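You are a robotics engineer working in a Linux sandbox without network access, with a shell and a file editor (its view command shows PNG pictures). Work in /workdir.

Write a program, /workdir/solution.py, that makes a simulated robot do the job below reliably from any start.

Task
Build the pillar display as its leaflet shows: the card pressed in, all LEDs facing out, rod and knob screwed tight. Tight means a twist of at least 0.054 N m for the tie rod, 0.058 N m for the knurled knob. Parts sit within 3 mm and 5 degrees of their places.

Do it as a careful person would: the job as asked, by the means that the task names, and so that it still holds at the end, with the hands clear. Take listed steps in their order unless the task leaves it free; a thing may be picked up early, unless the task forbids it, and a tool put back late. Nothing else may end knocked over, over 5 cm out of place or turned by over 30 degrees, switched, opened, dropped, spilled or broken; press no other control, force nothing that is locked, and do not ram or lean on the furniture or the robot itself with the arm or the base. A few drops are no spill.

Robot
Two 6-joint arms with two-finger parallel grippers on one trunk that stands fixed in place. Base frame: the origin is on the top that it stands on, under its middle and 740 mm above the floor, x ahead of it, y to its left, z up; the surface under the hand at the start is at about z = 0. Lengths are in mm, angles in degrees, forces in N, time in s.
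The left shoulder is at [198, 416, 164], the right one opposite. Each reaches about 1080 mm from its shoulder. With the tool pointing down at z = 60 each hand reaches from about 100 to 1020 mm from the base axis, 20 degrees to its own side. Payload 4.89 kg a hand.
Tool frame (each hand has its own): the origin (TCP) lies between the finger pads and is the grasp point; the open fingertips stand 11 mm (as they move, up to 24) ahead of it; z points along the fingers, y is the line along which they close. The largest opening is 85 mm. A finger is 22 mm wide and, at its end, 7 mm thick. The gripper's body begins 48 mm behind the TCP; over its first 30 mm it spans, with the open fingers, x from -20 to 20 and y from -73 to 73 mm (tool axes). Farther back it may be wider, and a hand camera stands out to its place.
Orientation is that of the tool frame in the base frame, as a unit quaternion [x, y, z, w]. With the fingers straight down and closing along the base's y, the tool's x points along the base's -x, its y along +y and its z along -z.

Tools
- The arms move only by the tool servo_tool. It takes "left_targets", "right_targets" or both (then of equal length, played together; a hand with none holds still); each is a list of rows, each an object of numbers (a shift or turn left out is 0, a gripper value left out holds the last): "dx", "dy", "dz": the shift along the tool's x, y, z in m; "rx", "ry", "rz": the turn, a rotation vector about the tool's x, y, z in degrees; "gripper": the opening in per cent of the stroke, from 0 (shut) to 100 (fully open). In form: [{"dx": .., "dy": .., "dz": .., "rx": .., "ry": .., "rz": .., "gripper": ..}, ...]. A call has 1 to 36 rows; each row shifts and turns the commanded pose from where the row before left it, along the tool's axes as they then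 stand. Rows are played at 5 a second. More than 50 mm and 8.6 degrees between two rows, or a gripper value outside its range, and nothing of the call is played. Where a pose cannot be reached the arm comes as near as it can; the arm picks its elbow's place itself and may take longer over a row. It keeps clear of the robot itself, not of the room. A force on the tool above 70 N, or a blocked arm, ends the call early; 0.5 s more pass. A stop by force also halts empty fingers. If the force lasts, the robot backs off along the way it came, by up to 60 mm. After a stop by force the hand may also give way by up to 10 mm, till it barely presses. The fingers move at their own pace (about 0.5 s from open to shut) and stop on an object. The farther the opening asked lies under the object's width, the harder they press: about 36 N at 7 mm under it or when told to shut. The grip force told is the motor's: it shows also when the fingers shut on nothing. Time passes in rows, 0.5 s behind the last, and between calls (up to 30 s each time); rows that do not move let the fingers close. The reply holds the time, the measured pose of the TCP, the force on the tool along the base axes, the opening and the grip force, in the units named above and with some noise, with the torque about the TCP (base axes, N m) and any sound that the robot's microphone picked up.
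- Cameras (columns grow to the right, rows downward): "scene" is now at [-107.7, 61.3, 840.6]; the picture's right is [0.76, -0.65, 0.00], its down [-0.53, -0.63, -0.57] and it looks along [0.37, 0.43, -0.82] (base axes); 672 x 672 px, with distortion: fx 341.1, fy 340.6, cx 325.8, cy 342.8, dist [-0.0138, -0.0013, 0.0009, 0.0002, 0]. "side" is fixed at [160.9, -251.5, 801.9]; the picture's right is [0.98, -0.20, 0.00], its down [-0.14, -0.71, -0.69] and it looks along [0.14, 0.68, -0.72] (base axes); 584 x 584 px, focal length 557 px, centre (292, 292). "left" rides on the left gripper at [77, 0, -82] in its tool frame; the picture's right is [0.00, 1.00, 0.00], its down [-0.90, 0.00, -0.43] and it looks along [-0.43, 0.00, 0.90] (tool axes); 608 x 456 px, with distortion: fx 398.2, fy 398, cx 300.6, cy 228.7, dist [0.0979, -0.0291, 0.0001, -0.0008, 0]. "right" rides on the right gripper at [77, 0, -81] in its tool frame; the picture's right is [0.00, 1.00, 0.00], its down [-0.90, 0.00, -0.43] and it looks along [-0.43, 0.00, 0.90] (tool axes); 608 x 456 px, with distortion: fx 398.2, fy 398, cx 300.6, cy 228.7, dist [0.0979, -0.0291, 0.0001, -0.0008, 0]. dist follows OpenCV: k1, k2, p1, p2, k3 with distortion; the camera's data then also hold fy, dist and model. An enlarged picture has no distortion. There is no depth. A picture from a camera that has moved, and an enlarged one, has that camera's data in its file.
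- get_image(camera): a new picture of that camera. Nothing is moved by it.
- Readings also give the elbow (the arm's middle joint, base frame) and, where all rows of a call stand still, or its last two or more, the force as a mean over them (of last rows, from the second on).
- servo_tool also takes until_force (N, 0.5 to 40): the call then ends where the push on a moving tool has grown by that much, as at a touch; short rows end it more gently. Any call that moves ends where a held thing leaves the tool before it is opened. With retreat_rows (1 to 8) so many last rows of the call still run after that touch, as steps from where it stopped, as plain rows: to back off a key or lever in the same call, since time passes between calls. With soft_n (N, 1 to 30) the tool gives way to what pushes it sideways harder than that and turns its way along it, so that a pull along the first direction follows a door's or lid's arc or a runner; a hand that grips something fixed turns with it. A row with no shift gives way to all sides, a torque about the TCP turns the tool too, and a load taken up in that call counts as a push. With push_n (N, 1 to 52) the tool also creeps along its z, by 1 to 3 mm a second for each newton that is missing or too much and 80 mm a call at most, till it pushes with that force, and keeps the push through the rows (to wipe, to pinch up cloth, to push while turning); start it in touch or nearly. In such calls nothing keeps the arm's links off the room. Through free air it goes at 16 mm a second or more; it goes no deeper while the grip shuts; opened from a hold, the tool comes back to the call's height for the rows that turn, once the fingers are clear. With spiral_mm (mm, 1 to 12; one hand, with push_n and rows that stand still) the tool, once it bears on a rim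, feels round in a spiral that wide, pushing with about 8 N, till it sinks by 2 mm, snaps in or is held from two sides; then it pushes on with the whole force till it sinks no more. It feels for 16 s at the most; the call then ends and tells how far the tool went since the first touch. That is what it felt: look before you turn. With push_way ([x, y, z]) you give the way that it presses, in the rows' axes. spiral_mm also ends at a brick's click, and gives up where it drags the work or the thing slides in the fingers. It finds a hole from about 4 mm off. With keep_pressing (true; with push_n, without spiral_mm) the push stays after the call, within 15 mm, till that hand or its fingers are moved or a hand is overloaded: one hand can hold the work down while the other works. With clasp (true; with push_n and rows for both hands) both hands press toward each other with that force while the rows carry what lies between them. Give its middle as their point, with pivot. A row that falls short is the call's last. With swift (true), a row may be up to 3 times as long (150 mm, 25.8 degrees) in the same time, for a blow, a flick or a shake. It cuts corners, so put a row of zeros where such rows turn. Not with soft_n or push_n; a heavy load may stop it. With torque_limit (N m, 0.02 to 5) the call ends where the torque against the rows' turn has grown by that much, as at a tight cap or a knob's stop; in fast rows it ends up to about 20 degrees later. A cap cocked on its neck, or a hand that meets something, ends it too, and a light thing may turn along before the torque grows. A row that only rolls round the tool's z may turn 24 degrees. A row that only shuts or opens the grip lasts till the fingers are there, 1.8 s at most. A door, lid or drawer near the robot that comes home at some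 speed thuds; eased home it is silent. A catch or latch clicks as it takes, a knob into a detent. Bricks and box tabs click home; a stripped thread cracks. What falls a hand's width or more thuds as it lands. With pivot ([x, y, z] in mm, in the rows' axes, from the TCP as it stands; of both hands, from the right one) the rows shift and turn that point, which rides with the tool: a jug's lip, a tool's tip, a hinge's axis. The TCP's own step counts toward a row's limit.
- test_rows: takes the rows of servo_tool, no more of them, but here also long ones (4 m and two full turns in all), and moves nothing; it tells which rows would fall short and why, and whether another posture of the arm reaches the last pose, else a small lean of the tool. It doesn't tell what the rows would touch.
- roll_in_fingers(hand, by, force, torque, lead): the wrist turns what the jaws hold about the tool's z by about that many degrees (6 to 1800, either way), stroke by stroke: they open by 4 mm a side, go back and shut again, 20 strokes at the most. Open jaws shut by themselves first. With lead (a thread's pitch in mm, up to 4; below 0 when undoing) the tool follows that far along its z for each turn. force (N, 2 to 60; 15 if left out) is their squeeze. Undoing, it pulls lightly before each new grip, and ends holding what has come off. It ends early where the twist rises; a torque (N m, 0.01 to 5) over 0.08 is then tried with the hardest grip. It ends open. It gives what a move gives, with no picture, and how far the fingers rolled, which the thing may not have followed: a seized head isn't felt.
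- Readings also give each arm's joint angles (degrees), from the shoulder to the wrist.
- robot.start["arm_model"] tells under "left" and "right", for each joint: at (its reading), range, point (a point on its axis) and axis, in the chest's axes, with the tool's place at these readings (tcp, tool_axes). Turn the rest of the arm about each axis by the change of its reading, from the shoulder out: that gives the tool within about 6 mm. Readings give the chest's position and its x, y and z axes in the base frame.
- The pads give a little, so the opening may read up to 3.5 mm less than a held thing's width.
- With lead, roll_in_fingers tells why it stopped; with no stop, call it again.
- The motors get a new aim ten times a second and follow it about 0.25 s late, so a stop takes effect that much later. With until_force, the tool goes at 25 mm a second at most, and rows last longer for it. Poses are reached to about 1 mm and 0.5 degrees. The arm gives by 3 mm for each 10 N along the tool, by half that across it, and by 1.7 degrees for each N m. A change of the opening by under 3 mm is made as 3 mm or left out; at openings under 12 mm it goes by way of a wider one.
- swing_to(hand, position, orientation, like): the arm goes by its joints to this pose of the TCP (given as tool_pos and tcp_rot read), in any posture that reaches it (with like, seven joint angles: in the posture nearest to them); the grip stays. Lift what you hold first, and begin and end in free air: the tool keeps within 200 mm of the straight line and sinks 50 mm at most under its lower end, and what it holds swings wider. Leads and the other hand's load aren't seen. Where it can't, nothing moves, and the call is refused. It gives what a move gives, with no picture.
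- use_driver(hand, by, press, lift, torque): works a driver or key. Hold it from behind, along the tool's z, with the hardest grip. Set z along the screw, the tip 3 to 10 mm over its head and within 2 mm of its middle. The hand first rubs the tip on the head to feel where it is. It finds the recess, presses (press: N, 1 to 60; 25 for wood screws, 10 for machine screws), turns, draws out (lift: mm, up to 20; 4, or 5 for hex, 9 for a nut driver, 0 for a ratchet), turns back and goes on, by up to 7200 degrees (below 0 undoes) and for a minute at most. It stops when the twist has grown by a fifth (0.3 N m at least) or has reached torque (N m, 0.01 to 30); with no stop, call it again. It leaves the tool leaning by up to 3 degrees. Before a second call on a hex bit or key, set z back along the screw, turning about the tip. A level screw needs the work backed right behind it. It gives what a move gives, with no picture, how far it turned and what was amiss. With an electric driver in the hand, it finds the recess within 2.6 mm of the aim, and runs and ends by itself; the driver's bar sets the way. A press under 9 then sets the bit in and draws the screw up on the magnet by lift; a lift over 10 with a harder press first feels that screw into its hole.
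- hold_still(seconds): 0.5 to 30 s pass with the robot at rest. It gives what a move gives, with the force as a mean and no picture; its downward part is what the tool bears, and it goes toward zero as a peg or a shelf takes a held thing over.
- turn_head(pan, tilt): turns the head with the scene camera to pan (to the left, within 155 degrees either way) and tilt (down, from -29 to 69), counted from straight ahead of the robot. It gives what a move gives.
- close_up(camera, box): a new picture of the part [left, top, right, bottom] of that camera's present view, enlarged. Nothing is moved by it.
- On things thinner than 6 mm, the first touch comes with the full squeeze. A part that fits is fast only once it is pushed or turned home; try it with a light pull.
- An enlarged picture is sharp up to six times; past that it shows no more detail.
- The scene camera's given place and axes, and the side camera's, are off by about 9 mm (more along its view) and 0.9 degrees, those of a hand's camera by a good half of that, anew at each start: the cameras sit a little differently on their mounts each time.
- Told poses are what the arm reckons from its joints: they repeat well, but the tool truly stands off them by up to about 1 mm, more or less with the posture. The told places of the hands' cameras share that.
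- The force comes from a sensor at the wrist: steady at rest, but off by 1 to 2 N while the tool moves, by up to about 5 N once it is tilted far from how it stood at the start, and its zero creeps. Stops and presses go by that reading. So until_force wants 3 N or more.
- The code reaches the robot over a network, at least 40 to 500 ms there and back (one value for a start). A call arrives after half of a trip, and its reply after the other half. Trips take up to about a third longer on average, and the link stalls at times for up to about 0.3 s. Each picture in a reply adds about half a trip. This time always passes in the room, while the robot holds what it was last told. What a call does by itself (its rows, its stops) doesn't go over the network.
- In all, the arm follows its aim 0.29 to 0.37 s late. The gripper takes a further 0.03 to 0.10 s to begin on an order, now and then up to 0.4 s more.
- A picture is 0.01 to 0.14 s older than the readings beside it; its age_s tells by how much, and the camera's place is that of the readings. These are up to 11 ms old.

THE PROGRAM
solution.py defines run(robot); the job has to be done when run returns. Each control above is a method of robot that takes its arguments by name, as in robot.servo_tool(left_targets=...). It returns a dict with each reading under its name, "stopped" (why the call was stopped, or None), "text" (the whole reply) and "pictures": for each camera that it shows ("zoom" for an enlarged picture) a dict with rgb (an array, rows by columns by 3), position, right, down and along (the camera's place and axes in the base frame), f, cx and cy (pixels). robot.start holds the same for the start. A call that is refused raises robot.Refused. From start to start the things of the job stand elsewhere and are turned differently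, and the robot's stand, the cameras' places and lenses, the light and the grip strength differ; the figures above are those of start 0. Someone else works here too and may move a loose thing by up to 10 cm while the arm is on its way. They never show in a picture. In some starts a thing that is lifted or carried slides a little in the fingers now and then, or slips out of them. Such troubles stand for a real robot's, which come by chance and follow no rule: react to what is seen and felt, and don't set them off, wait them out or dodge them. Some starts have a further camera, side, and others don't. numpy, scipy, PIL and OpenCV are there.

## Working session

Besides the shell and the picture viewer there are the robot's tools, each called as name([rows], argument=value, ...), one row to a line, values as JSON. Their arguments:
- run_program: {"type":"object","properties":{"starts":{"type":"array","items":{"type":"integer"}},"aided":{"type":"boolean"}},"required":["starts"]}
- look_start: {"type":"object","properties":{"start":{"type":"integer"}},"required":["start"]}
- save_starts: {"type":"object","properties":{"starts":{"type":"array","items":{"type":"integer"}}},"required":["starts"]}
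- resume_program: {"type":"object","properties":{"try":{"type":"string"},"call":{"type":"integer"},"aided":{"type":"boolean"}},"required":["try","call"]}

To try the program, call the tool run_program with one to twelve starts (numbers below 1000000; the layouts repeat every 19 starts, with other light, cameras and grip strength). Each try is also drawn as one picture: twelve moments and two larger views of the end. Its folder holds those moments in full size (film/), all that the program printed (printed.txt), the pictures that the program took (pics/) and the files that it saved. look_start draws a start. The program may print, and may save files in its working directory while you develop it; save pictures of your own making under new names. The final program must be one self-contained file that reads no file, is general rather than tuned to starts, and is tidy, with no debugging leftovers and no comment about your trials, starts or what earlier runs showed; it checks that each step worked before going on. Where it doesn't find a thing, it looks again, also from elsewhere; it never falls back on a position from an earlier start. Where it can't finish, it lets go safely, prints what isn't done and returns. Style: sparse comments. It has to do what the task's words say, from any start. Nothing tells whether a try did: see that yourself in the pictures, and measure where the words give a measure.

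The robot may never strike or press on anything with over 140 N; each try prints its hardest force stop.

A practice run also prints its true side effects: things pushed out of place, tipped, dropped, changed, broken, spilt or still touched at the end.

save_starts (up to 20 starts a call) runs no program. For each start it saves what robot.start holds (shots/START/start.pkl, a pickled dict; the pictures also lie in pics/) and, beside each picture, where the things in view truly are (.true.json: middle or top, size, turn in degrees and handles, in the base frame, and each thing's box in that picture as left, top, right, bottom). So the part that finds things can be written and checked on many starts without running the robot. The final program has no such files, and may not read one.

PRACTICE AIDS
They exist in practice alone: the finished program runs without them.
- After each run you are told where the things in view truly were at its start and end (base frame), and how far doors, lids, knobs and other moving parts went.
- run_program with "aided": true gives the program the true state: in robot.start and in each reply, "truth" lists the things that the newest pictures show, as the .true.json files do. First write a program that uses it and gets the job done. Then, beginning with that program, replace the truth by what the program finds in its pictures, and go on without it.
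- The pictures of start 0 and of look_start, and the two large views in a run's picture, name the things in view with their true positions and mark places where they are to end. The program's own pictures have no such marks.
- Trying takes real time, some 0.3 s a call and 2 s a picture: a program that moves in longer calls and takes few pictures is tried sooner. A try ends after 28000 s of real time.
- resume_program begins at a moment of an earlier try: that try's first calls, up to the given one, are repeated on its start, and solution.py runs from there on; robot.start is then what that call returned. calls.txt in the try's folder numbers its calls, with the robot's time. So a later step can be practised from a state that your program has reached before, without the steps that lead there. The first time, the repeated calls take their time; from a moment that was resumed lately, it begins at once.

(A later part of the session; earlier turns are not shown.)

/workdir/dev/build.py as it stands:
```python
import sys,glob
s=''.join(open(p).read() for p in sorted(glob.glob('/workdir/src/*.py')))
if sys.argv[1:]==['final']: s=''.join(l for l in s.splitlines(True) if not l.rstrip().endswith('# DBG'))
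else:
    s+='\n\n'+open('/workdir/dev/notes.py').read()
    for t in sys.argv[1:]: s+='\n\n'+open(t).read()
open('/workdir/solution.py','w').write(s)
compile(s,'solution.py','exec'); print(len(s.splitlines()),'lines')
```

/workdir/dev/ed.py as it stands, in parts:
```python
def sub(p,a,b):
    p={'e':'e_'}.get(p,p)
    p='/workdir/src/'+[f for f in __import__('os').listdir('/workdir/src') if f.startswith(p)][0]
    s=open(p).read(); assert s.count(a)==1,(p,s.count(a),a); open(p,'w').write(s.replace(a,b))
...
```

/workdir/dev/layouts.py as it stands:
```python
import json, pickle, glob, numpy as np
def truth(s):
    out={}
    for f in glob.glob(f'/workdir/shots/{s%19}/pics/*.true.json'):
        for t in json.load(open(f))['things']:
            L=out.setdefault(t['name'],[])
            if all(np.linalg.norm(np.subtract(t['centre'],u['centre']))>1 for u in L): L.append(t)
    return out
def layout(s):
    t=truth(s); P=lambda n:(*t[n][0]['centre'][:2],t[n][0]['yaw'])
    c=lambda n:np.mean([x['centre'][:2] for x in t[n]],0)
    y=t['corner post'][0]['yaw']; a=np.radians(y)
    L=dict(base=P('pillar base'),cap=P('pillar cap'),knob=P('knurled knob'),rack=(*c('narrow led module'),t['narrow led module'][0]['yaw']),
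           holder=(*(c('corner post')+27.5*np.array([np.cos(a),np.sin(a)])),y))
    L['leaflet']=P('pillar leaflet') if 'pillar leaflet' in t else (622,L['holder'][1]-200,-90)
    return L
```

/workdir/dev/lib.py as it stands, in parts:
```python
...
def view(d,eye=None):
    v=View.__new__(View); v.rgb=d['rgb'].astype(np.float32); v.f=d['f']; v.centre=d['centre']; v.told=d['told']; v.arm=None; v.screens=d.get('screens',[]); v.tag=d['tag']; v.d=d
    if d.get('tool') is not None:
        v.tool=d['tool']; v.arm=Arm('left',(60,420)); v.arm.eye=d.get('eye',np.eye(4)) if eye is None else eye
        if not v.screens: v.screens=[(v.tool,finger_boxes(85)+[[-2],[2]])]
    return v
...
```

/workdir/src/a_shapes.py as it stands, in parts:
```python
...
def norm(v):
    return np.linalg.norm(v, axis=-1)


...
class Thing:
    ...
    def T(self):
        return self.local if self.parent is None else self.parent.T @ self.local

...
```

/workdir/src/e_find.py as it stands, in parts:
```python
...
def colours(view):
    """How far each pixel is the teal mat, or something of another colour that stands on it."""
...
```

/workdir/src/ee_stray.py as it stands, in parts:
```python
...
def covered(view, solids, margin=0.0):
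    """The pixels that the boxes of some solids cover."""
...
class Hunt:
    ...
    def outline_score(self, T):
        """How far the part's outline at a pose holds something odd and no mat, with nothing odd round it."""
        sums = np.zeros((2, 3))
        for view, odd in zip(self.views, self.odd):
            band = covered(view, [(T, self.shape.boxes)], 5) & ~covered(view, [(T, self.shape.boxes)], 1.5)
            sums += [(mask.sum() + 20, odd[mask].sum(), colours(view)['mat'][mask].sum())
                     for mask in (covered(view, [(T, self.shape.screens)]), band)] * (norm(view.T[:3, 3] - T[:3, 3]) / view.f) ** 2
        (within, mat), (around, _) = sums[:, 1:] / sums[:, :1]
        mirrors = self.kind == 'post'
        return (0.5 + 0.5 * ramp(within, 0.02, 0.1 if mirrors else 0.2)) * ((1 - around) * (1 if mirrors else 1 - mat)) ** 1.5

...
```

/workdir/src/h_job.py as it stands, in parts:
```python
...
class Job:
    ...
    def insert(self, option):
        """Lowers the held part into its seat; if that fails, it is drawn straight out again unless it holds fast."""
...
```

```bash
cd /workdir; cat src/g_sight.py
```

```text
# ---------------------------------------------------------------- looking

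class Moved(Trouble):
    """A thing was found in a new place, so the plan has to be made anew."""


class Missing(Trouble):
    """A part is not where it was thought to be."""


def aimed(point, yaw, tilt, side, distance):
    """The tool pose at which the hand's camera has the point in its picture, clear of the fingers."""
    seen = MOUNT[:3, 3] + distance * turn(y=-19)[:3, 2]
    return flat(*point[:2], yaw, point[2]) @ DOWN @ turn(x=side) @ turn(y=tilt) @ shift(*-seen)


def extent(things):
    return np.concatenate([t.corners() for t in things])


class Sight:
    """Finds the things and keeps their places up to date."""

    def __init__(self, rig, planner):
        self.rig, self.world, self.planner = rig, rig.world, planner
        self.kit = {kind: Thing(kind, np.eye(4)) for kind in TOPS}
        self.stock = stock(self.kit['holder'], self.kit['rack'])
        self.views, self.ends, self.unchecked, self.refuted = [], None, set(), []
        self.sought = {thing: (0.0, None) for thing in self.kit.values()}

    def family(self, thing):
        return [thing] + [t for t in self.stock + list(self.kit.values()) if t.parent is thing]

    def standing(self):
        return [t for t in self.kit.values() if t in self.world.things and t.parent is None and not t.astray]

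    def firm(self, thing):
        """A thing and those parts on it that have no play to speak of."""
        return [t for t in self.family(thing) if t is thing or (thing.kind == 'base' and t.kind != 'module')]

    def others(self, *things):
        return [t for t in self.world.things if t not in things and not isinstance(t.parent, Arm)]

    def match(self, view, things, frame, but=()):
        return Match(view, things, frame, self.others(*things, *but))

    def hunt(self, views, part, place):
        return Hunt(views, part, place, self.others(part), self.world.fixed[:1])

    def trust(self, thing, T):
        """Less than 1 for a place at which the thing was looked for in vain."""
        return 0.85 ** sum(t is thing and gap(T, at)[0] < 15 for t, at in self.refuted)

    def vacant(self, thing, T):
        others = [t for t in self.standing() if t is not thing and t not in self.sought]
        return all(box_distances(T[:3, 3], t.T, t.shape.boxes) > 5 for t in others)

    def spot(self, view, thing, centre=None):
        """The likeliest place of a thing in a view, as (score, pose); a score of 1 is a plain find."""
        far, left, right = self.ends
        centre, reach = (view.T[:2, 3], 520) if centre is None else (centre, 260)
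        region = ((max(centre[0] - reach, 0), min(centre[0] + reach, far)), (centre[1] - reach, centre[1] + reach))
        found = [(score * self.trust(thing, T), T) for score, T in detect(view, thing, self.family(thing)[1:], region)
                 if self.vacant(thing, T)]
        return max(found, key=lambda f: f[0], default=(0.0, None))

    def admit(self, thing, T):
        thing.attach(None, T)
        self.unchecked.add(thing)
        self.world.things += [t for t in self.family(thing) if t not in self.world.things]

    def accept(self, thing):
        """Ends the search for a thing; what was thought to stand in the same place is sought afresh."""
        self.admit(thing, self.sought.pop(thing)[1])
        for other, (score, T) in self.sought.items():
            if score and not self.vacant(other, T):
                self.sought[other] = (0.0, None)

    def scan(self, view, centre=None):
        """Keeps the likeliest place so far of each thing that is sought; the arms keep clear of a fair guess."""
        self.views.append(view)
        for thing, (best, _) in self.sought.items():
            score, T = self.spot(view, thing, centre) if best < 1.1 else (0, None)
            note('spot', thing.kind, len(self.views), f'{score:.2f}', T[:2, 3].round(), round(yaw_of(T))) if score > 0.5 else 0  # DBG
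            if score > best:
                self.sought[thing] = score, T
                if score > 0.35 and (thing in self.unchecked or thing not in self.world.things):
                    self.admit(thing, T)

    def survey(self):
        """Looks round from high up; the shoulders stay as they are until it is known what stands near them."""
        for side in (1, -1):
            centres = [(330, side * y) for y in (-150, 200, 560)]
            whole, *parts = self.rig.head_pictures(45 * side, centres)
            self.views.append(whole)
            self.ends = table_ends(self.views)
            for view, centre in zip(parts, centres):
                self.scan(view, centre)
        for pitch, lean in ((-20, 0), (-10, 27), (-10, -27), (22, -30), (22, 0), (22, 30)):
            for arm in self.world.arms:
                heading = arm.config(arm.T)[0]
                poses = arm.pose(np.array([(heading, reach, 720, math.radians(pitch), math.radians(lean), 0)
                                           for reach in range(300, 541, 40)]))
                for T in sorted(poses, key=lambda T: abs(T[0, 3] - 380)):
                    with suppress(Trouble):
                        self.rig.travel(arm, T, parking=False)
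                        self.scan(self.rig.picture(arm))
                        break
            self.ends = table_ends(self.views)
            self.world.fixed = walls(self.ends)
        note('survey', len(self.views), np.round(self.ends), *[f'{t.kind} {s:.2f}' for t, (s, T) in self.sought.items()])  # DBG
        self.world.fixed.append((np.eye(4), box(500, 3000, 0, 270, 950)[None]))
        while self.sought:
            self.locate(max(self.sought, key=lambda thing: self.sought[thing][0]), enough=0.85)
        self.fence()

    def fence(self):
        things = self.standing()
        y = self.kit['base'].T[1, 3]
        leaflet = find_leaflet(self.views, things, ((200, self.ends[0]), (y - 550, y + 550)))
        note('leaflet', None if leaflet is None else np.round([*apply(leaflet, (97, 0, 0))[:2], yaw_of(leaflet) - 90]))  # DBG
        self.world.fence(shift(extent(things)[:, 0].max() + 20, y) if leaflet is None else leaflet, self.ends)

    def around(self, point, distances, near=None):
        """Poses that look at a point, each with a cost; those turned like near are liked best."""
        poses = []
        for yaw, tilt, side, distance in itertools.product(range(0, 360, 30), (-8, 8, 24), (0, 20, -20), distances):
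            T = aimed(point, yaw, tilt, side, distance)
            cost = abs(tilt - 8) / 12 + abs(side) / 8 + (distance - distances[0]) / 50
            poses.append((cost + (0 if near is None else gap(near, T)[1] / 25), T))
        return poses

    def vantage(self, arms, things, poses):
        """Takes one of the arms to one of the poses from which the things show well; returns that arm."""
        choices = []
        for arm in arms:
            costs = self.planner.rate(arm, [[T] for _, T in poses], arm.opening, load=self.rig.load(arm))
            costs += [cost + 4 * (not arm.calibrated) for cost, _ in poses]
            for k in np.argsort(costs)[:10]:
                if costs[k] < np.inf:
                    count = len(self.match(self.rig.view(arm, poses[k][1]), things, np.eye(4)).points) if things else 1
                    choices.append((costs[k] - 7 * math.log(count + 1), arm, poses[k][1]))
        for _, arm, T in sorted(choices, key=lambda c: c[0]):
            with suppress(NoWay):
                self.rig.travel(arm, T)
                return arm
        raise NoWay('no place to look from')

    def locate(self, thing, arms=None, enough=1.05):
        """Searches the table for a thing, beginning where it was last seen and ending close by the shoulders."""
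        arms, known = arms or self.world.arms, thing in self.world.things
        self.sought.setdefault(thing, (0.0, None))
        sure = [t for t in self.standing() if t not in self.sought] or arms
        middle = np.mean([t.T[:2, 3] for t in ([thing] if known and thing not in self.unchecked else sure)], 0)
        spots = [(thing.T[:2, 3] + (d, d), arms, thing.T[:2, 3]) for d in (0, 70, -70) if known]
        for xs, ys, teams in (((200, 480), range(-600, 901, 250), [arms]),
                              ((130, 340), range(-725, 901, 250), [[arm] for arm in arms])):
            spots += [(p, team, None) for p in sorted(itertools.product(xs, ys), key=lambda p: norm(p - middle))
                      for team in teams]
        for k, (spot, team, centre) in enumerate(spots):
            if self.sought[thing][0] > max(0.75, enough - 0.05 * k):
                return self.accept(thing)
            with suppress(NoWay):
                self.scan(self.rig.picture(self.vantage(team, [], self.around([*spot, 0], (470, 540)))), centre)
                note('locate', thing.kind, np.round(spot), f'{self.sought[thing][0]:.2f}', view=self.views[-1])  # DBG
        del self.sought[thing]
        raise (Missing if thing.kind in SEATS else Trouble)(f'the {thing.kind} was not found')

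    def fit(self, view, thing, reach=12.0, loose=0.0):
        turning = thing.kind != 'knob'
        match = self.match(view, self.firm(thing), level(thing.T)).search((reach, reach, 0, 0, 0, 4 * turning))
        return match.refine((6, 6, 0.7 * turning + 6 * loose, loose, loose, 4 * turning))

    def look(self, arms, thing, near=None, poses=()):
        """Measures where a thing stands on the table."""
        family, before = self.firm(thing), thing.T
        middle = extent(family).mean(0)
        distance = 170 + 0.8 * np.ptp(extent(family), axis=0).max()
        arm = self.vantage(arms, family, list(poses) + [
            (cost + 6, T) for cost, T in self.around(middle, (distance, distance + 70), near)])
        if not arm.calibrated:
            self.calibrate(arm)
            return self.look([arm], thing, near, poses)
        match = self.fit(self.rig.picture(arm, extent(family), 22), thing)
        note('look', thing.kind, match=match)  # DBG
        good = match.support() > 0.45
        if good and thing in self.unchecked:
            support, thing.local = orient(match.view, thing, self.family(thing)[1:], level(match.T), 2.0)
            match, good = self.fit(match.view, thing, 3.0), support > 0.33
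        if not good:
            self.refuted.append((thing, before))
            self.locate(thing, arms)
            raise Moved(f'the {thing.kind} has to be looked at again')
        thing.local = match.T
        self.unchecked.discard(thing)
        if gap(before, thing.T)[0] > 15 or gap(before, thing.T)[1] > 15:
            raise Moved(f'the {thing.kind} stands otherwise than it was thought to')

    def calibrate(self, arm):
        """Finds how the hand's camera sits on its mount, from views of one thing from several sides."""
        if arm.calibrated:
            return
        self.rig.grip(arm, 85)
        plans = []
        for thing in (t for t in self.standing() if t.kind != 'knob'):
            middle = apply(thing.T, (0, 0, 30))
            heading = math.degrees(arm.config(shift(*middle) @ DOWN)[0])
            wishes = [[aimed(middle, heading + roll + more, tilt + lean, side, distance + back)
                       for back in (0, 50, 110) for more in (0, 25, -25) for lean in (0, -18, 14) for side in (0, 18, -18)]
                      for roll, tilt, distance in ((-110, 5, 250), (-55, 20, 420), (0, 0, 240), (55, 20, 420), (110, 5, 250))]
            costs = [self.planner.rate(arm, np.array(w)[:, None], 85) + np.arange(len(w)) / 12 for w in wishes]
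            poses = [w[c.argmin()] for w, c in zip(wishes, costs) if c.min() < np.inf]
            plans.append((sum(min(c.min(), 25) for c in costs) + 12 * (thing.kind != 'base'), thing, poses))
        _, thing, poses = min(plans, key=lambda p: p[0])
        views = []
        for T in poses:
            with suppress(NoWay):
                self.rig.travel(arm, T)
                views.append(self.rig.picture(arm, thing.corners(), 45))
        arm.calibrated = self.find_eye(arm, thing, views)
        if not arm.calibrated:
            self.refuted.append((thing, thing.T))
            self.locate(thing)
            raise Trouble(f'the {arm.name} camera could not be set up')

    def find_eye(self, arm, thing, views):
        """Fits the camera's place on its mount and the thing's place on the table to the views together."""
        def residuals(v):
            arm.eye = twist(v[:6])
            errors = [m.errors(m.pixels(np.r_[v[6:9], 0, 0, v[9]]))[m.fits] / m.scale / math.sqrt(m.fits.sum())
                      for m in matches]
            return np.concatenate([e / 0.1 for e in errors] + [v / (5, 5, 8, 0.6, 0.6, 0.6, 30, 30, 0.3, 10)])
        tries, before = [], thing.T
        for depth in (0, 8, -8, 16, -16):
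            arm.eye = shift(z=depth)
            tries.append([self.fit(view, thing, 22, 1.0) for view in views])
        matches = max(tries, key=lambda found: sum(m.support() ** 2 for m in found))
        for least, reach in ((2, 8), (3, 4), (3, 0)):
            [note('cal', thing.kind, match=m) for m in matches if reach == 0]  # DBG
            matches = [m for m in matches if m.support() > 0.55]
            if len(matches) < least:
                break
            v = least_squares(residuals, np.zeros(10)).x
            error = 0.1 * norm(residuals(v)[:-10]) / math.sqrt(len(matches))
            thing.local = level(thing.T) @ flat(*v[[6, 7, 9]])
            note('eye', arm.name, len(matches), v, f'{error:.2f}')  # DBG
            if reach == 0 and error < 0.7:
                return True
            matches = [self.fit(view, thing, reach, 0.3) for view in views]
        arm.eye, thing.local = np.eye(4), before
        return False

    def pinpoint(self, arm, part):
        """Measures a part by itself, from close above."""
        leaning, turning, found = part.kind == 'rod', not part.shape.rounds, []
        view, before = self.rig.picture(arm, part.corners(), 90 if leaning else 25), part.T
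        if part.views:
            hunt = self.hunt(part.views + [view], part, before[:2, 3])
            score, T = hunt.settle(before, False)
            near = self.match(hunt.views[-1], [Thing(part.kind, T)], T, [part]).refine((1, 1, 1, 0, 0, 0))
            note('pin2', part.kind, f'{score:.2f}', untwist(inv(before) @ T), truth(part), match=near)  # DBG
            if near.support() < 0.25 or gap(before, T)[0] > 8:
                raise Missing(f'the {part.kind} is not where it was seen')
            return part.attach(part.parent, near.change @ T)
        for angle in (0, 180) if part.kind == 'module' else (0,):
            part.attach(part.parent, before @ turn(z=angle))
            for reach in ((0, 0, 0, 10, 10, 0), (0, 0, 0, 2, 2, 0)) if leaning else ((3, 3, 0, 0, 0, 0),):
                match = self.match(view, [part], part.T @ shift(z=24 if part.parent else 0)).search(reach)
                match.refine((0.6, 0.6, 0.5, 3, 3, 0) if leaning else (2, 2, 0.4, 0.5, 0.3, 2 * turning))
                part.attach(part.parent, match.change @ part.T)
            facing = 2 * greenness(view, [part]) if part.kind == 'module' else 0
            found.append((match.support() + facing, match.support(), part.T))
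            note('pin', part.kind, f'{facing:.2f}', untwist(inv(before) @ part.T), truth(part), match=match)  # DBG
        _, support, T = max(found, key=lambda f: f[0])
        part.attach(part.parent, T)
        if (support < (0.55 if leaning else 0.4) or part.kind in ('card', 'rod') and tint(view, part) == 0
                or part.kind == 'knob' and hole_shows([view], T @ end_for_end(part)) > 0.1):
            part.attach(part.parent, before)
            raise Missing(f'the {part.kind} is not where it was seen')
        if gap(before, T)[1] > 4.5:
            raise Moved(f'the {part.kind} stands otherwise than it was thought to')

    def in_hand(self, arm):
        """Measures how the held part has slid and swung in the fingers; if it has, against two backgrounds."""
        part, views = arm.held, []
        while True:
            views.append(self.rig.picture(arm, np.concatenate([part.corners(), part.corners() - SAG * UP]), 20))
            views[-1].screens.pop()
            T = swung(views[-1], part, arm) if part.kind == 'cap' else hanging(views, part, arm)
            higher = raised(arm.aim, 45)
            note('hand', part.kind, len(views), untwist(inv(part.T) @ T), truth(part, T), match=Match(views[-1], [part], part.T), extra=dict(opening=arm.opening, gripped=arm.gripped))  # DBG
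            cramped = self.world.room(arm, higher, arm.opening, load=self.rig.load(arm))[0] < 0
            if len(views) == 2 or max(gap(T, part.T)) < 1.5 or cramped:
                break
            self.rig.move(arm, higher, 15)
        arm.gripped, arm.slid = arm.opening, max(arm.slid + (part.T - T)[2, 3], 0)
        part.attach(arm, T)

    def seated(self, arm, part):
        """Whether a part that was just let go shows in its place."""
        match = self.match(self.rig.picture(arm, part.corners(), 25), [part], part.T @ shift(z=part.shape.height))
        match.search((2, 2, 0, 0, 0, 0)).refine((1.5, 1.5, 1, 0.5, 0.5, 1.0 * (not part.shape.rounds)))
        note('seated', part.kind, truth(part), match=match)  # DBG
        return match.support() > 0.4 and abs(match.x[2]) < 2.5

    def has_moved(self, arm, thing):
        """Whether what the hand's camera sees of a thing plainly differs from where it should be."""
        match = self.match(self.rig.picture(arm), self.firm(thing), level(thing.T))
        match.search((4, 4, 0, 0, 0, 0)).refine((2, 2, 1, 0.3, 0.3, 1))
        note('there', thing.kind, match=match)  # DBG
        return len(match.points) > 60 and match.support() < 0.25

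    def surround(self, point, distance, offsets, points=None):
        """Pictures of a point, with the camera as near as may be to these offsets from above it."""
        views, arm = [], None
        for offset in offsets:
            poses = [(cost + norm((T @ MOUNT)[:2, 3] - point[:2] - offset) / (distance / 25), T)
                     for cost, T in self.around(point, (distance, distance + 60), arm and arm.T)]
            with suppress(NoWay):
                arm = self.vantage([a for a in self.world.arms if a.calibrated], [], poses)
                views.append(self.rig.picture(arm, points))
        return views

    def follow(self, views):
        """Takes in small shifts of the things on the table, such as a falling part causes."""
        for thing in self.standing():
            match = max((self.fit(view, thing) for view in views), key=lambda m: m.fits.sum() * m.support())
            if match.support() > 0.55 and max(gap(match.T, thing.T)) > 2:
                thing.local = match.T

    def search(self, part, places, likely):
        """Looks for a fallen part round each of the places in turn, first from afar and then from near."""
        sides = np.array([(1, 0), (-0.5, 0.87), (-0.5, -0.87), (0, 0)])
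        for place in places:
            views = self.surround(np.r_[place, 20], 400, 170 * sides)
            if len(views) < 2:
                continue
            self.follow(views)
            found = self.hunt(views, part, place).candidates(likely)
            note('far', part.kind, np.round(place), *[f'{s:.2f}' for s, _ in found[:3]], view=views[-1], more=views)  # DBG
            while found and found[0][0] > 0.22:
                middle = apply(found[0][1], part.shape.bounds.mean(0))
                same = [norm(apply(T, part.shape.bounds.mean(0)) - middle) < 30 for _, T in found]
                seeds = [T for (_, T), near in zip(found, same) if near][:6]
                found = [f for f, near in zip(found, same) if not near and f[0] > 0.35]
                ghost = Thing(part.kind, seeds[0])
                self.world.things.append(ghost)
                try:
                    close = self.surround(middle, 260, 95 * sides[:3], lattice(*np.add.outer(middle, (-45, 45))).tolist()
                                          + ghost.corners().tolist())
                finally:
                    self.world.things.remove(ghost)
                close = close if len(close) > 2 else close + views
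                score, T = self.hunt(close, part, middle[:2]).candidates(seeds)[0]
                note('near', part.kind, f'{score:.2f}', truth(part, T), view=close[0], more=close, pose=T)  # DBG
                if score * self.trust(part, T) > 0.33:
                    part.views = close
                    return T
        raise Trouble(f'the fallen {part.kind} was not found')

    def free_spots(self, part, length=0.0):
        """Bare places on the mat with room for a part, the nearest to the base first."""
        middle, radius = self.kit['base'].T[:2, 3], max(norm(part.shape.bounds[1, :2]) + 30, length + 15)
        plan, mat, _ = bare_mat(self.views, [(c - 400, c + 400) for c in middle], 10)
        bare = cv2.erode((mat > 0.6).astype(np.uint8), np.ones((2 * round(radius / 10) + 1,) * 2), borderValue=0)
        points = plan.points[::2, ::2][bare[::2, ::2] > 0]
        balls = np.c_[points + radius * UP, np.full(len(points), radius)][:, None]
        points = points[self.world.ball_room(balls, [part]) > 0, :2]
        spots = []
        for point in sorted(points, key=lambda p: norm(p - middle) + 2 * self.planner.inset(shift(*p))):
            spots += [point] if all(norm(point - spot) > 50 for spot in spots) else []
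        return spots[:16]
```

```bash
cd /workdir; cat src/h_job.py
```

```text
# ---------------------------------------------------------------- the job

TIGHT = 0.08  # N m
NAMES = {'card': 'card', 'rod': 'tie rod', 'post': 'corner post', 'module': 'LED module', 'cap': 'cap', 'knob': 'knob'}


class Slid(Trouble):
    """The held part has slid so far that it has to be taken anew."""


def hops(kind, holder):
    """Offsets to try in turn when a part does not go in."""
    if holder is None:
        return [(0, 0)]
    if holder.kind == 'rack':
        return [(0, 0), (3, 0), (-3, 0), (6, 0), (-6, 0), (0, 3), (0, -3)]
    if kind == 'module':
        return [(x, y) for y in (0, 2.5, -2.5) for x in (0, 1.6, -1.6, 3.2, -3.2)]
    rings = [(r * math.cos(a), r * math.sin(a)) for r, n in ((1.8, 6), (3.6, 10))
             for a in np.arange(n) * 2 * math.pi / n]
    return [(0, 0)] + sorted(rings, key=lambda hop: math.hypot(hop[0], 1.2 * hop[1]))


class Job:
    def __init__(self, robot):
        self.rig = Rig(robot)
        self.world = self.rig.world
        self.planner = Planner(self.world)
        self.sight = Sight(self.rig, self.planner)
        self.base, self.rack = self.sight.kit['base'], self.sight.kit['rack']
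        self.todo = list(ORDER)
        self.rack_moved, self.lost = np.zeros(2), None

    def clearance(self, part, grasp):
        """How far the hand draws back from a grasp to have its fingers well over the part."""
        return part.corners()[:, 2].max() - apply(part.T @ grasp.G, (0, 0, PAD))[2] + 40

    def seize(self, option):
        """Looks at a part and shuts the fingers on it."""
        part, arm, grasp = option.part, option.arm, option.grasp
        height = self.clearance(part, grasp)
        self.sight.calibrate(arm)
        if not part.astray:
            self.rig.grip(arm, 85)
            self.sight.look([arm], part.parent or part, part.T @ grasp.G)
        self.rig.grip(arm, grasp.width + SPARE)
        self.rig.travel(arm, part.drawn(grasp.G, height))
        try:
            self.sight.pinpoint(arm, part)
            self.close_on(option, height)
        except Missing:
            if not part.astray:
                self.sight.look([arm], part.parent or part)
            raise

    def close_on(self, option, height):
        part, arm, grasp = option.part, option.arm, option.grasp
        self.rig.move(arm, [part.drawn(grasp.G, h) for h in (height, height - 24)], 15)
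        blocked = self.rig.feel(arm, part.T @ grasp.G)
        if not blocked:
            self.rig.grip(arm, 0)
        note('seize', part.kind, blocked, arm.opening, untwist(inv(arm.T) @ part.T @ grasp.G), self.rig.force(arm))  # DBG
        if blocked or abs(arm.opening - grasp.width) > 2.5:
            self.world.shunned[arm].append(part.T @ grasp.G)
            self.rig.grip(arm, grasp.width + SPARE)
            self.rig.move(arm, part.drawn(grasp.G, height), 15)
            raise Missing(f'the fingers missed the {part.kind}')

    def take(self, option):
        """Takes a part and lifts it; True if it had fallen into its seat and could be finished where it was."""
        part, arm, grasp = option.part, option.arm, option.grasp
        self.seize(option)
        if part.parent is self.rack and len(self.world.on(self.rack)) == 1 and norm(self.rack_moved) > 20:
            self.slide(option, self.rack, -self.rack_moved)
        pad, depth = shift(z=PAD), stroke_of(part, part.parent) + part.sunk
        off = untwist(inv(arm.T @ pad) @ part.T @ grasp.G @ pad) * (1, 0, 1, 0, 1, 0)
        lifted = [part.drawn(grasp.G, depth + HOVER)]
        entered = option.parent is self.base and misfit(part, raised(option.target, self.height(option))) < 3
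        if not part.astray:
            part.home = part.parent, part.local
        part.attach(arm, arm.T @ pad @ twist(off) @ inv(grasp.G @ pad))
        part.views, part.sunk = [], 0
        arm.held, arm.gripped, arm.slid, self.rig.sounds = part, arm.opening, 0.0, ''
        if entered and self.height(option) < option.stroke + 1.5 and self.holds(option):
            return True
        if depth == 0:
            low = raised(arm.aim, 6)
            aside = (self.rig.way_up(arm, low, 0) or [low])[0]
            lifted = [low, aside, raised(aside, HOVER - 6)]
        self.rig.move(arm, lifted, 10)
        return False

    def slide(self, option, thing, offset):
        """Drags a thing by what is in the fingers, easing its weight so that it does not jam."""
        arm, before = option.arm, option.arm.T
        start = raised(arm.aim, 3)
        self.rig.move(arm, start, pressing=True)
        self.rig.feel(arm, shift(*offset * (1 + 3 / norm(offset))) @ start, 35)
        self.rig.move(arm, shift(*(arm.T - before)[:2, 3]) @ before)
        moved = (arm.T - before)[:2, 3]
        note('slide', thing.kind, offset, moved)  # DBG
        thing.local = shift(*moved) @ thing.local
        if thing is self.rack:
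            self.rack_moved = self.rack_moved + moved

    def let_go(self, option):
        arm = option.arm
        self.rig.grip(arm, option.grasp.width + LOOSE)
        self.rig.move(arm, raised(arm.aim, self.clearance(option.part, option.grasp)), 15)

    def make_room(self):
        """Slides the rack and the base away from a shoulder where they stand too near it."""
        for _ in range(3):
            offsets = self.planner.make_room(self.base, self.rack, self.todo)
            note('room', *offsets)  # DBG
            if not np.any(offsets):
                return
            for thing, offset in zip((self.rack, self.base), offsets):
                option = self.planner.drag(thing, offset) if offset.any() else None
                if option:
                    self.seize(option)
                    self.slide(option, thing, offset)
                    self.let_go(option)
                    self.sight.look([option.arm], thing, option.arm.T)

    def prepare(self):
        main = min(self.world.arms, key=lambda arm: norm(arm.foot - self.base.T[:3, 3]))
        self.sight.calibrate(main)
        for kind in ('rack', 'holder'):
            self.sight.look(self.world.arms, self.sight.kit[kind])
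        self.sight.fence()
        self.make_room()

    def detour(self, part):
        """A first move for a part on the table that cannot go to the base as it is."""
        planner, spots = self.planner, self.sight.free_spots(part)
        if not part.astray:
            return planner.relay(part, spots, lambda: planner.to_base(part, self.base))
        return planner.rescue(part, self.base, spots) or part.kind != 'cap' and planner.relay(
            part, self.sight.free_spots(part, part.shape.height / 2), lambda: planner.rescue(part, self.base, spots[:4]),
            lying(part)) or None

    def nudge(self, part):
        """Drags a stray part that cannot be taken where it lies to where it can, or at least to another place."""
        kept, drags = part.local, []
        for drag in self.planner.fingertip_drags(part):
            part.local = shift(*drag[2]) @ kept
            drags = [drag] if self.detour(part) else drags or [drag, None]
            if len(drags) == 1:
                break
        part.local = kept
        if drags:
            arm, T, offset = drags[0]
            self.rig.grip(arm, 0)
            self.rig.travel(arm, raised(T, 40))
            if self.rig.feel(arm, raised(T, -8), 6, 3):
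                start = arm.T
                self.rig.move(arm, raised(start, -2.5), pressing=True)
                self.rig.move(arm, shift(*offset) @ arm.aim, 6, pressing=True, until_force=18)
                part.local = shift(*(arm.T - start)[:2, 3]) @ kept
                note('nudge', part.kind, offset, untwist(inv(T) @ start), (arm.T - start)[:3, 3], self.rig.force(arm), len(drags))  # DBG
            self.rig.move(arm, raised(arm.aim, 40), 15)

    def choose(self, kind):
        loose = next((t for t in self.world.things if t.kind == kind and t.parent is None), None)
        option = self.planner.next_move(kind, self.base) or loose and self.detour(loose)
        if loose and loose.astray and (option is None or self.sight.trust(loose, loose.T) < 0.65):
            self.nudge(loose)
            self.lose(loose)
            raise Trouble(f'the {kind} could not be taken where it lay')
        if option is None:
            self.make_room()
            raise Trouble(f'no arm can bring the {kind} to the base')
        note('choose', kind, option.arm.name, f'{option.cost:.1f}', option.parent and option.parent.kind, np.round(option.seat[:3, 3]), option.grasp.width, f'{math.degrees(math.acos(min(1, -option.grasp.G[2, 2]))):.0f}')  # DBG
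        return option

    def height(self, option):
        """How far the part is above its seat."""
        return option.part.T[2, 3] - option.target[2, 3]

    def check_grasp(self, option, limit):
        part, arm = option.part, option.arm
        self.sight.in_hand(arm)
        swing = gap(inv(part.local), option.grasp.G)[1] * (part.kind == 'cap')
        if option.parent is self.base and (arm.slid > limit or swing > 3.5):
            raise Slid(f'the {part.kind} has slid in the fingers')

    def aim(self, option):
        """Measures the seat and the held part from beside the seat, then goes over it."""
        part, arm = option.part, option.arm

        def over(height):
            return raised(option.target @ inv(part.local), option.stroke + HOVER + height)
        if option.parent is None:
            self.rig.travel(arm, over(0))
        else:
            y = over(0)[:3, 1]
            poses = [((abs(a) + abs(b) + h) / 30, shift(*(a * unit(np.cross(UP, y)) + b * y)) @ over(h))
                     for a in (0, -40) for b in (22, -22, 50, -50) for h in (5, 35)]
            self.sight.look([arm], option.parent, over(0), poses)
        self.check_grasp(option, 8 if part.kind == 'card' else math.inf)
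        self.rig.travel(arm, over(0))

    def insert(self, option):
        """Lowers the held part into its seat; if that fails, it is drawn straight out again unless it holds fast."""
        try:
            self.feel_in(option)
        except Trouble as trouble:
            out = raised(option.arm.aim, max(option.stroke - self.height(option), 0) + HOVER)
            if isinstance(trouble, Dropped) or not self.rig.feel(option.arm, out, 10):
                raise

    def feel_in(self, option):
        part, arm = option.part, option.arm
        height = option.stroke + 2
        for k, hop in enumerate(hops(part.kind, option.parent)):
            goal = option.target @ shift(*hop) @ inv(part.local)
            self.rig.feel(arm, raised(goal, height + 3))
            note('over', part.kind, np.round(hop, 1), untwist(inv(option.target @ shift(*hop)) @ part.T))  # DBG
            touched = self.rig.feel(arm, raised(goal, -8), 6, 3.5, 10)
            note('touch', part.kind, touched, untwist(inv(option.target) @ part.T), self.rig.force(arm), truth(part))  # DBG
            if not touched or k == 0 and option.parent and self.sight.has_moved(arm, option.parent):
                break
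            height = self.height(option)
            if self.holds(option):
                return
            self.rig.move(arm, raised(arm.aim, 3))
        raise Trouble(f'the {part.kind} does not go in')

    def holds(self, option):
        """Finishes what the first touch began, and tells whether the part may be let go."""
        kind, height = option.part.kind, self.height(option)
        if option.parent is self.base and kind == 'card':
            return self.press_card(option)
        if option.parent is self.base and kind in ('rod', 'knob'):
            return self.start_thread(option)
        if kind != 'cap' and 4 < height < min(option.stroke - 8, 30):
            self.rig.feel(option.arm, raised(option.arm.aim, -height - 8), 12, 3.5, 10)
            self.rig.move(option.arm, raised(option.arm.aim, 1.5))
            return True
        return height < (4 if option.parent else 12)

    def press_card(self, option):
        """Presses until the slot snaps; hard only once the slot has a hold of the card."""
        arm = option.arm
        if not self.snaps(arm, 15):
            entered = option.part.T
            if self.height(option) > 4.3 and not self.resists(arm, arm.T):
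                return False
            if not self.snaps(arm, 24):
                if not self.resists(arm, arm.T):
                    raise Slid('the card has slid in the fingers')
                self.bear_on_shield(option, raised(entered, 0.7))
                if not (self.snaps(arm, 32) or self.snaps(arm, 40) or self.resists(arm, arm.T)):
                    raise Slid('the card does not hold')
        self.rig.feel(arm, raised(arm.aim, -8), 10, 2)
        note('card', f'{self.height(option):.1f}', self.rig.force(arm))  # DBG
        return True

    def snaps(self, arm, force):
        """Presses straight down, allowing for the arm's greater give along the tool, unless a snap has been heard."""
        if 'snap' not in self.rig.sounds:
            give = 0.15 * force * (UP + arm.T[2, 2] * arm.T[:3, 2])
            self.rig.move(arm, shift(*-give - 7 * UP) @ arm.T, 2, until_force=force)
            note('card', force, f'{arm.held.T[2, 3] - 35.5:.1f}', self.rig.reply.get('heard'), self.rig.force(arm))  # DBG
        return 'snap' in self.rig.sounds

    def bear_on_shield(self, option, card):
        """Takes the card anew by its top, with the fingertips on the ledge of its shield, where they cannot slide."""
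        arm = option.arm
        tips = apply(arm.T, lattice((-11, 11), (0,), (fingertip(2),)))
        tip = tips[tips[:, 2] < tips[:, 2].min() + 1].mean(0)
        self.rig.grip(arm, option.grasp.width + LOOSE)
        with suppress(Trouble):
            self.rig.move(arm, shift(*apply(card, (0, 0, 52.7)) - tip) @ arm.T, 10)
        self.rig.grip(arm, 0)
        option.part.attach(arm, card)
        arm.gripped, arm.slid = arm.opening, SAG
        note('shield', arm.opening)  # DBG

    def resists(self, arm, T):
        """Whether the held part resists a light pull from the tool pose T."""
        self.rig.move(arm, T, pressing=True)
        rest = self.rig.force(arm)[2]
        self.rig.move(arm, raised(T, 2), pressing=True)
        note('pull', rest, rest - self.rig.force(arm)[2])  # DBG
        return rest - self.rig.force(arm)[2] > 1.5

    def start_thread(self, option):
        """Gives the part half a turn and tries with a light pull whether the thread has taken."""
        arm, axis, start = option.arm, option.target, raised(option.arm.aim, -1)
        spare = max(math.degrees(arm.config(start)[5]) + 169, 0)
        poses = [axis @ turn(z=-a) @ inv(axis) @ start for a in FIRST_TURN if a <= spare]
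        self.rig.move(arm, poses, pressing=True)
        note('turned', f'{self.height(option):.1f}', self.rig.force(arm))  # DBG
        taken = self.resists(arm, raised(poses[-1], 1))
        self.rig.move(arm, raised(poses[-1], 0.8) if taken else [raised(T, 3) for T in poses[::-1]])
        return taken

    def tighten(self, option):
        """Turns a part whose thread has taken until the twist stops it twice running."""
        arm, stops, turned = option.arm, 0, 0.0
        self.rig.grip(arm, option.grasp.width + LOOSE)
        centre = apply(option.target @ option.grasp.G, (0, 0, option.stroke * -0.6))
        centred = np.r_[arm.config(shift(*centre) @ DOWN)[:5], arm.config(arm.T)[5]]
        self.rig.move(arm, curve(arm, [arm.config(arm.aim), centred]))
        while stops < 2 and turned < 4000:
            reply = self.rig.read(self.rig.robot.roll_in_fingers(hand=arm.name, by=900, lead=1.0, torque=TIGHT))
            arm.aim, rolled = arm.T, abs(float(reply.get('fingers rolled', 900)))
            note('roll', reply['stopped'], rolled, arm.T[:3, 3], reply.get('heard'), arm.config(arm.T)[5])  # DBG
            stops = 0 if not reply['stopped'] else stops + 1 if rolled < 45 else 1
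            turned += max(rolled, 45)
        return stops == 2

    def release(self, option):
        """Lets go of a part that is down in its place, and checks that it stays there."""
        part, arm, fitted = option.part, option.arm, option.parent is self.base
        arm.held = None
        part.attach(option.parent, option.target)
        if fitted and part.kind in ('rod', 'knob'):
            good = self.tighten(option)
            self.let_go(option)
        else:
            self.let_go(option)
            good = fitted and part.kind == 'card' or self.sight.seated(arm, part)
        if not good or part.parent is None and part.kind not in TOPS:
            self.lose(part)
        elif fitted:
            self.todo.remove(part.kind)

    def refuge(self, option, at_home):
        """Where the held part can be stood for a new grasp: where it came from, or on the bare table."""
        part, arm, grasp = option.part, option.arm, option.grasp
        places = [(part.home[0], [part.home[1] @ turn(z=a) for a in TURNS[part.kind]])]
        at_home = at_home and part.home[0]
        rests = [([np.eye(4)], 0)] * (part.kind not in ('card', 'rod'))
        for poses, length in rests + [(lying(part), part.shape.height / 2)] * (not part.upright):
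            spots = self.sight.free_spots(part, length)[:8]
            places += [(None, table_seats(spots, poses))] if spots else []
        options = (self.planner.seating(part, arm, grasp, *place) for place in (places if at_home else places[::-1]))
        return next(filter(None, options), option)

    def deliver(self, option):
        """Places the held part; after a failure it tries afresh, and in the end stands the part somewhere safe."""
        part, arm, grasp = option.part, option.arm, option.grasp
        at_home = itertools.cycle((True, False, False))
        for attempt in range(8):
            try:
                if attempt == 0 and part.upright:
                    self.check_grasp(option, 7 if part.shape.height < 100 else 14)
                self.aim(option)
                self.insert(option)
                return option
            except Trouble as trouble:
                if isinstance(trouble, Dropped):
                    raise
                print(f'Trying again: {trouble}.')
                note('trouble', trouble)  # DBG
                onward = attempt < 3 and option.parent is self.base and not isinstance(trouble, Slid)
            onward = onward and self.planner.seating(part, arm, grasp, *self.planner.open_seats(part, self.base))
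            option = onward or self.refuge(option, next(at_home))
        raise Trouble(f'the {part.kind} cannot be set down')

    def lose(self, part):
        """Strikes a part off what is known, so that it is looked for next."""
        part.attach(None, part.T)
        self.sight.refuted.append((part, part.T))
        self.world.things.remove(part)
        self.lost = part

    def recover(self):
        """Finds the lost part; it may be in a seat, in its holder or anywhere around."""
        part, (parent, local) = self.lost, self.lost.home or (None, self.lost.local)
        home, last = local if parent is None else parent.T @ local, part.T[:2, 3]
        seats = [self.base.T @ S for S in self.planner.open_seats(part, self.base)[1]]
        places = [last]
        for place in [home[:2, 3], self.base.T[:2, 3]] + [last + 230 * turn(z=a)[:2, 0] for a in range(0, 360, 60)]:
            places += [place] if norm(places - place).min() > 130 else []
        likely = [home, part.T, level(part.T)] + seats[::len(TURNS[part.kind])]
        part.local = self.sight.search(part, places, likely)
        if part.kind in ('post', 'module') and part.T[2, 2] < -0.3:
            part.local = part.T @ end_for_end(part)
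        if part.shape.rounds:
            part.local = part.T @ turn(z=math.degrees(math.atan2(-part.T[2, 0], part.T[2, 1])))
        self.world.things.append(part)
        self.lost, part.home = None, (parent, local)
        seat = min((self.base.T @ S for S in self.planner.open_seats(part, self.base)[1]), key=lambda S: misfit(part, S))
        if misfit(part, seat) < 4 and part.kind in ('post', 'module', 'cap'):
            part.attach(self.base, seat)
            part.views = []
            self.todo.remove(part.kind)
        elif parent and min(misfit(part, parent.T @ local @ turn(z=a)) for a in range(0, 360, 90)) < 7:
            part.attach(parent, part.T)
        elif part.kind in TOPS and misfit(part, level(part.T)) < 3:
            part.local, part.views = level(part.T), []
        elif part.upright:
            under = [t for t in self.sight.standing() if box_distances(part.T[:3, 3], t.T, t.shape.boxes) < 45]
            part.sunk = max([stroke_of(part, t) for t in under] + [0])
        note('found', part.kind, part.parent and part.parent.kind, part.astray, part.sunk, untwist(part.T), truth(part))  # DBG

    def step(self):
        if self.lost:
            return self.recover()
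        option = self.choose(self.todo[0])
        part, arm = option.part, option.arm
        try:
            self.release(option if self.take(option) else self.deliver(option))
        except Dropped:
            note('dropped', part.kind, part.T[:3, 3])  # DBG
            arm.held = None
            self.lose(part)
            self.rig.grip(arm, option.grasp.width + LOOSE)
            self.rig.move(arm, raised(arm.aim, max(OVERHEAD - arm.T[2, 3], 40)), 15)
            raise
        except Missing:
            self.lose(part)
            raise

    def loosen(self):
        """Opens fingers that were left shut."""
        for arm in self.world.arms:
            if arm.shut and arm.held is None:
                self.rig.grip(arm, arm.opening + LOOSE)

    def persist(self, action, attempts=6):
        for attempt in range(attempts):
            try:
                return action()
            except Trouble as trouble:
                if attempt == attempts - 1 or any(arm.held for arm in self.world.arms):
                    raise
                print(f'Trying again: {trouble}.')
                note('trouble', trouble)  # DBG
                self.loosen()

    def build(self):
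        self.sight.survey()
        self.persist(self.prepare)
        for _ in range(5 * len(ORDER)):
            if not self.todo:
                return
            self.persist(self.step)
        raise Trouble('too many attempts have failed')

    def withdraw(self):
        """Lowers what is still held until it is borne, lets go and raises the hands."""
        for arm in self.world.arms:
            with suppress(Trouble):
                if arm.held:
                    self.rig.feel(arm, raised(arm.aim, -arm.held.corners()[:, 2].min() - 8), 5)
            arm.held = None
            with suppress(Trouble):
                self.loosen()
                if arm.T[2, 3] < OVERHEAD + 70:
                    self.rig.move(arm, raised(arm.aim, OVERHEAD + 70 - arm.T[2, 3]), 15)


def run(robot):
    job = Job(robot)
    start_notes(job)  # DBG
    try:
        job.build()
        print('The pillar display is built.')
    except (Trouble, robot.Refused) as trouble:
        print(f'Stopped: {trouble}. Not done:', ', '.join(NAMES[kind] for kind in job.todo))
    job.withdraw()
```

```bash
cd /workdir; pkill -f dev/sim.py; cp /tmp/sim0.txt dev/sim0_result.txt; cat dev/ed.py dev/odd_data.py; python3 - <<'E'
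import sys; sys.path.insert(0,'dev')
from ed import *
sub('ee', """            sums += [(mask.sum() + 20, odd[mask].sum(), colours(view)['mat'][mask].sum())
                     for mask in (covered(view, [(T, self.shape.screens)]), band)] * (norm(view.T[:3, 3] - T[:3, 3]) / view.f) ** 2
""", """            found = [(mask.sum() + 20, odd[mask].sum(), colours(view)['mat'][mask].sum())
                     for mask in (covered(view, [(T, self.shape.screens)]), band)]
            sums += np.array(found) * (norm(view.T[:3, 3] - T[:3, 3]) / view.f) ** 2
""")
E
python3 dev/build.py; cat dev/lib.py | head -40
```

```text
def sub(p,a,b):
    p={'e':'e_'}.get(p,p)
    p='/workdir/src/'+[f for f in __import__('os').listdir('/workdir/src') if f.startswith(p)][0]
    s=open(p).read(); assert s.count(a)==1,(p,s.count(a),a); open(p,'w').write(s.replace(a,b))
def cut(p,a,b,new):
    p={'e':'e_'}.get(p,p)
    p='/workdir/src/'+[f for f in __import__('os').listdir('/workdir/src') if f.startswith(p)][0]
    s=open(p).read(); assert s.count(a)==1,(p,s.count(a),a); i=s.index(a); j=len(s) if b is None else s.index(b,i+1); open(p,'w').write(s[:i]+new+s[j:])
import sys,glob,re; sys.path.insert(0,'/workdir/dev')
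from lib import *
TRUE={'card':'player card','rod':'tie rod','post':'corner post','module':'narrow led module','cap':'pillar cap','knob':'knurled knob'}
def leaflet(run):
    l=[l for l in open(f'/workdir/runs/{run}/log.txt') if ' leaflet [' in l][-1]
    x,y,a=map(float,re.search(r'\[(.*)\]',l).group(1).split()); return flat(x,y,a+90)@shift(-97)
def board(run): return [(leaflet(run)@turn(y=35),np.array([[(-14,-228,-10),(60,228,345)]],float))]
def lost(kind,th,ds):
    tr={}
    for D in ds:
        t=D['truth'] or []; t=t.get('things',[]) if isinstance(t,dict) else t
        for x in t:
            if x['name']==TRUE[kind] and all(norm(np.array(x['centre'])-apply(q.T,q.shape.bounds.mean(0)))>9 for q in th if q.kind==kind): tr[tuple(x['centre'])]=x
    return list(tr.values())
def index():
    out=[]
    for d in sorted(glob.glob('/workdir/runs/0[34]*')):
        run=d.split('/')[-1]; k=0
        if not glob.glob(d+'/log.txt'): continue
        for l in open(d+'/log.txt'):
            w=l.split()
            if w[1]=='drop' and w[3]=='3': out.append((run,int(w[-1][1:]),w[2],'drop'))
            if w[1] in('far','near') and w[2]!='knob' and w[-1][0]=='#':
                k+=1
                if k<=26: out.append((run,int(w[-1][1:]),w[2],w[1]))
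    return out
def case(run,n,kind,what):
    if what=='drop':
        S=[shot(run,k) for k in range(n-3,n+1)]; th=S[-1][1]; D=S[-1][3]
        return [s[0] for s in S],th,lost(kind,th,[s[3] for s in S]),D['extra']['fell'][:2,3],[D['extra']['home']]
    v,th,ch,D=shot(run,n); views=[View(m['rgb'],m['f'],m['centre'],m['T'],None,m['screens'],m['balls']) for m in D['more']]
    l=[l for l in open(f'/workdir/runs/{run}/log.txt') if l.rstrip().endswith(f'#{n}')][0]
    if what=='far': c=np.array(re.search(r'\[([^\]]*)\]',l).group(1).split(),float)
    else:
        T=views[0].T; r=np.array([(*(np.array([304,228])-views[0].centre)/views[0].f,1)])[0]@T[:3,:3].T; c=(T[:3,3]+r*(20-T[2,3])/r[2])[:2]
    return views,th,lost(kind,th,[D]),c,[] if D['pose'] is None else [D['pose']]
if __name__=='__main__':
    I=index(); import collections; print(len(I),collections.Counter((k,w) for _,_,k,w in I))
2685 lines
import sys,glob,pickle,time; sys.path.insert(0,'/workdir/dev')
exec(compile(''.join(open(p).read() for p in sorted(glob.glob('/workdir/src/*.py'))),'src','exec'))
from PIL import Image
Spy=lambda r:r
note=trace=errs=truth=lambda *a,**k:None
from mont import mont
np.set_printoptions(precision=2,suppress=True,linewidth=170)
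def view(d,eye=None):
    v=View.__new__(View); v.rgb=d['rgb'].astype(np.float32); v.f=d['f']; v.centre=d['centre']; v.told=d['told']; v.arm=None; v.screens=d.get('screens',[]); v.tag=d['tag']; v.d=d
    if d.get('tool') is not None:
        v.tool=d['tool']; v.arm=Arm('left',(60,420)); v.arm.eye=d.get('eye',np.eye(4)) if eye is None else eye
        if not v.screens: v.screens=[(v.tool,finger_boxes(85)+[[-2],[2]])]
    return v
def lines(v,E,img=None,col=(255,255,0),s=1,gain=1.3):
    im=cv2.resize(np.clip(v.rgb*gain,0,255).astype(np.uint8),None,fx=s,fy=s,interpolation=cv2.INTER_CUBIC) if img is None else img
    for a,b in np.clip((v.project(np.array(E,float).reshape(-1,3)).reshape(-1,2,2)+0.5)*s-0.5,-5000,5000):
        cv2.line(im,tuple((a*16).astype(int)),tuple((b*16).astype(int)),col,1,cv2.LINE_AA,4)
    return im
def old(name,h='left'):
    p=pickle.load(open(f'/workdir/runs/{name}.pkl','rb')); st=p.get('state')
    a=Arm(h,(60,420)); a.eye=twist(np.load('/workdir/dev/he4.npy')) if h=='left' else np.eye(4)
    a.T=shift(*st[h+'_tool_pos']); a.T[:3,:3]=Rotation.from_quat(st[h+'_tcp_rot']).as_matrix(); a.opening=st[h+'_gripper_width']
    return View(p,a)
def draw(m,img=None,s=1,gain=1.5,T=None):
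    v=m.view; im=cv2.resize(np.clip(v.rgb*gain,0,255).astype(np.uint8),None,fx=s,fy=s,interpolation=cv2.INTER_CUBIC) if img is None else img
    for p,f in zip((m.pixels(m.x)+0.5)*s-0.5,m.fits):
        cv2.circle(im,tuple((p*16).astype(int)),16,(255,255,0) if f else (255,0,255),-1,cv2.LINE_AA,4)
    return im
def shot(run,n):
    d=pickle.load(open(glob.glob(f'/workdir/runs/{run}*/dbg/{n:03d}_*.pkl')[0],'rb'))
    a=None
    if d['eye'] is not None: a=Arm('left',(60,420)); a.eye=d['eye']; a.T=d['told']@inv(MOUNT)
    v=View(d['rgb'],d['f'],d['centre'],d['told'],a,d['screens'],d['balls'])
    th=[Thing(k,T) for k,T,p in d['things']]
    for t,(k,T,p) in zip(th,d['things']):
        if p is not None: t.attach(a if p=='arm' else th[p],T)
    return v,th,[th[i] for i in d['chosen']],d
```

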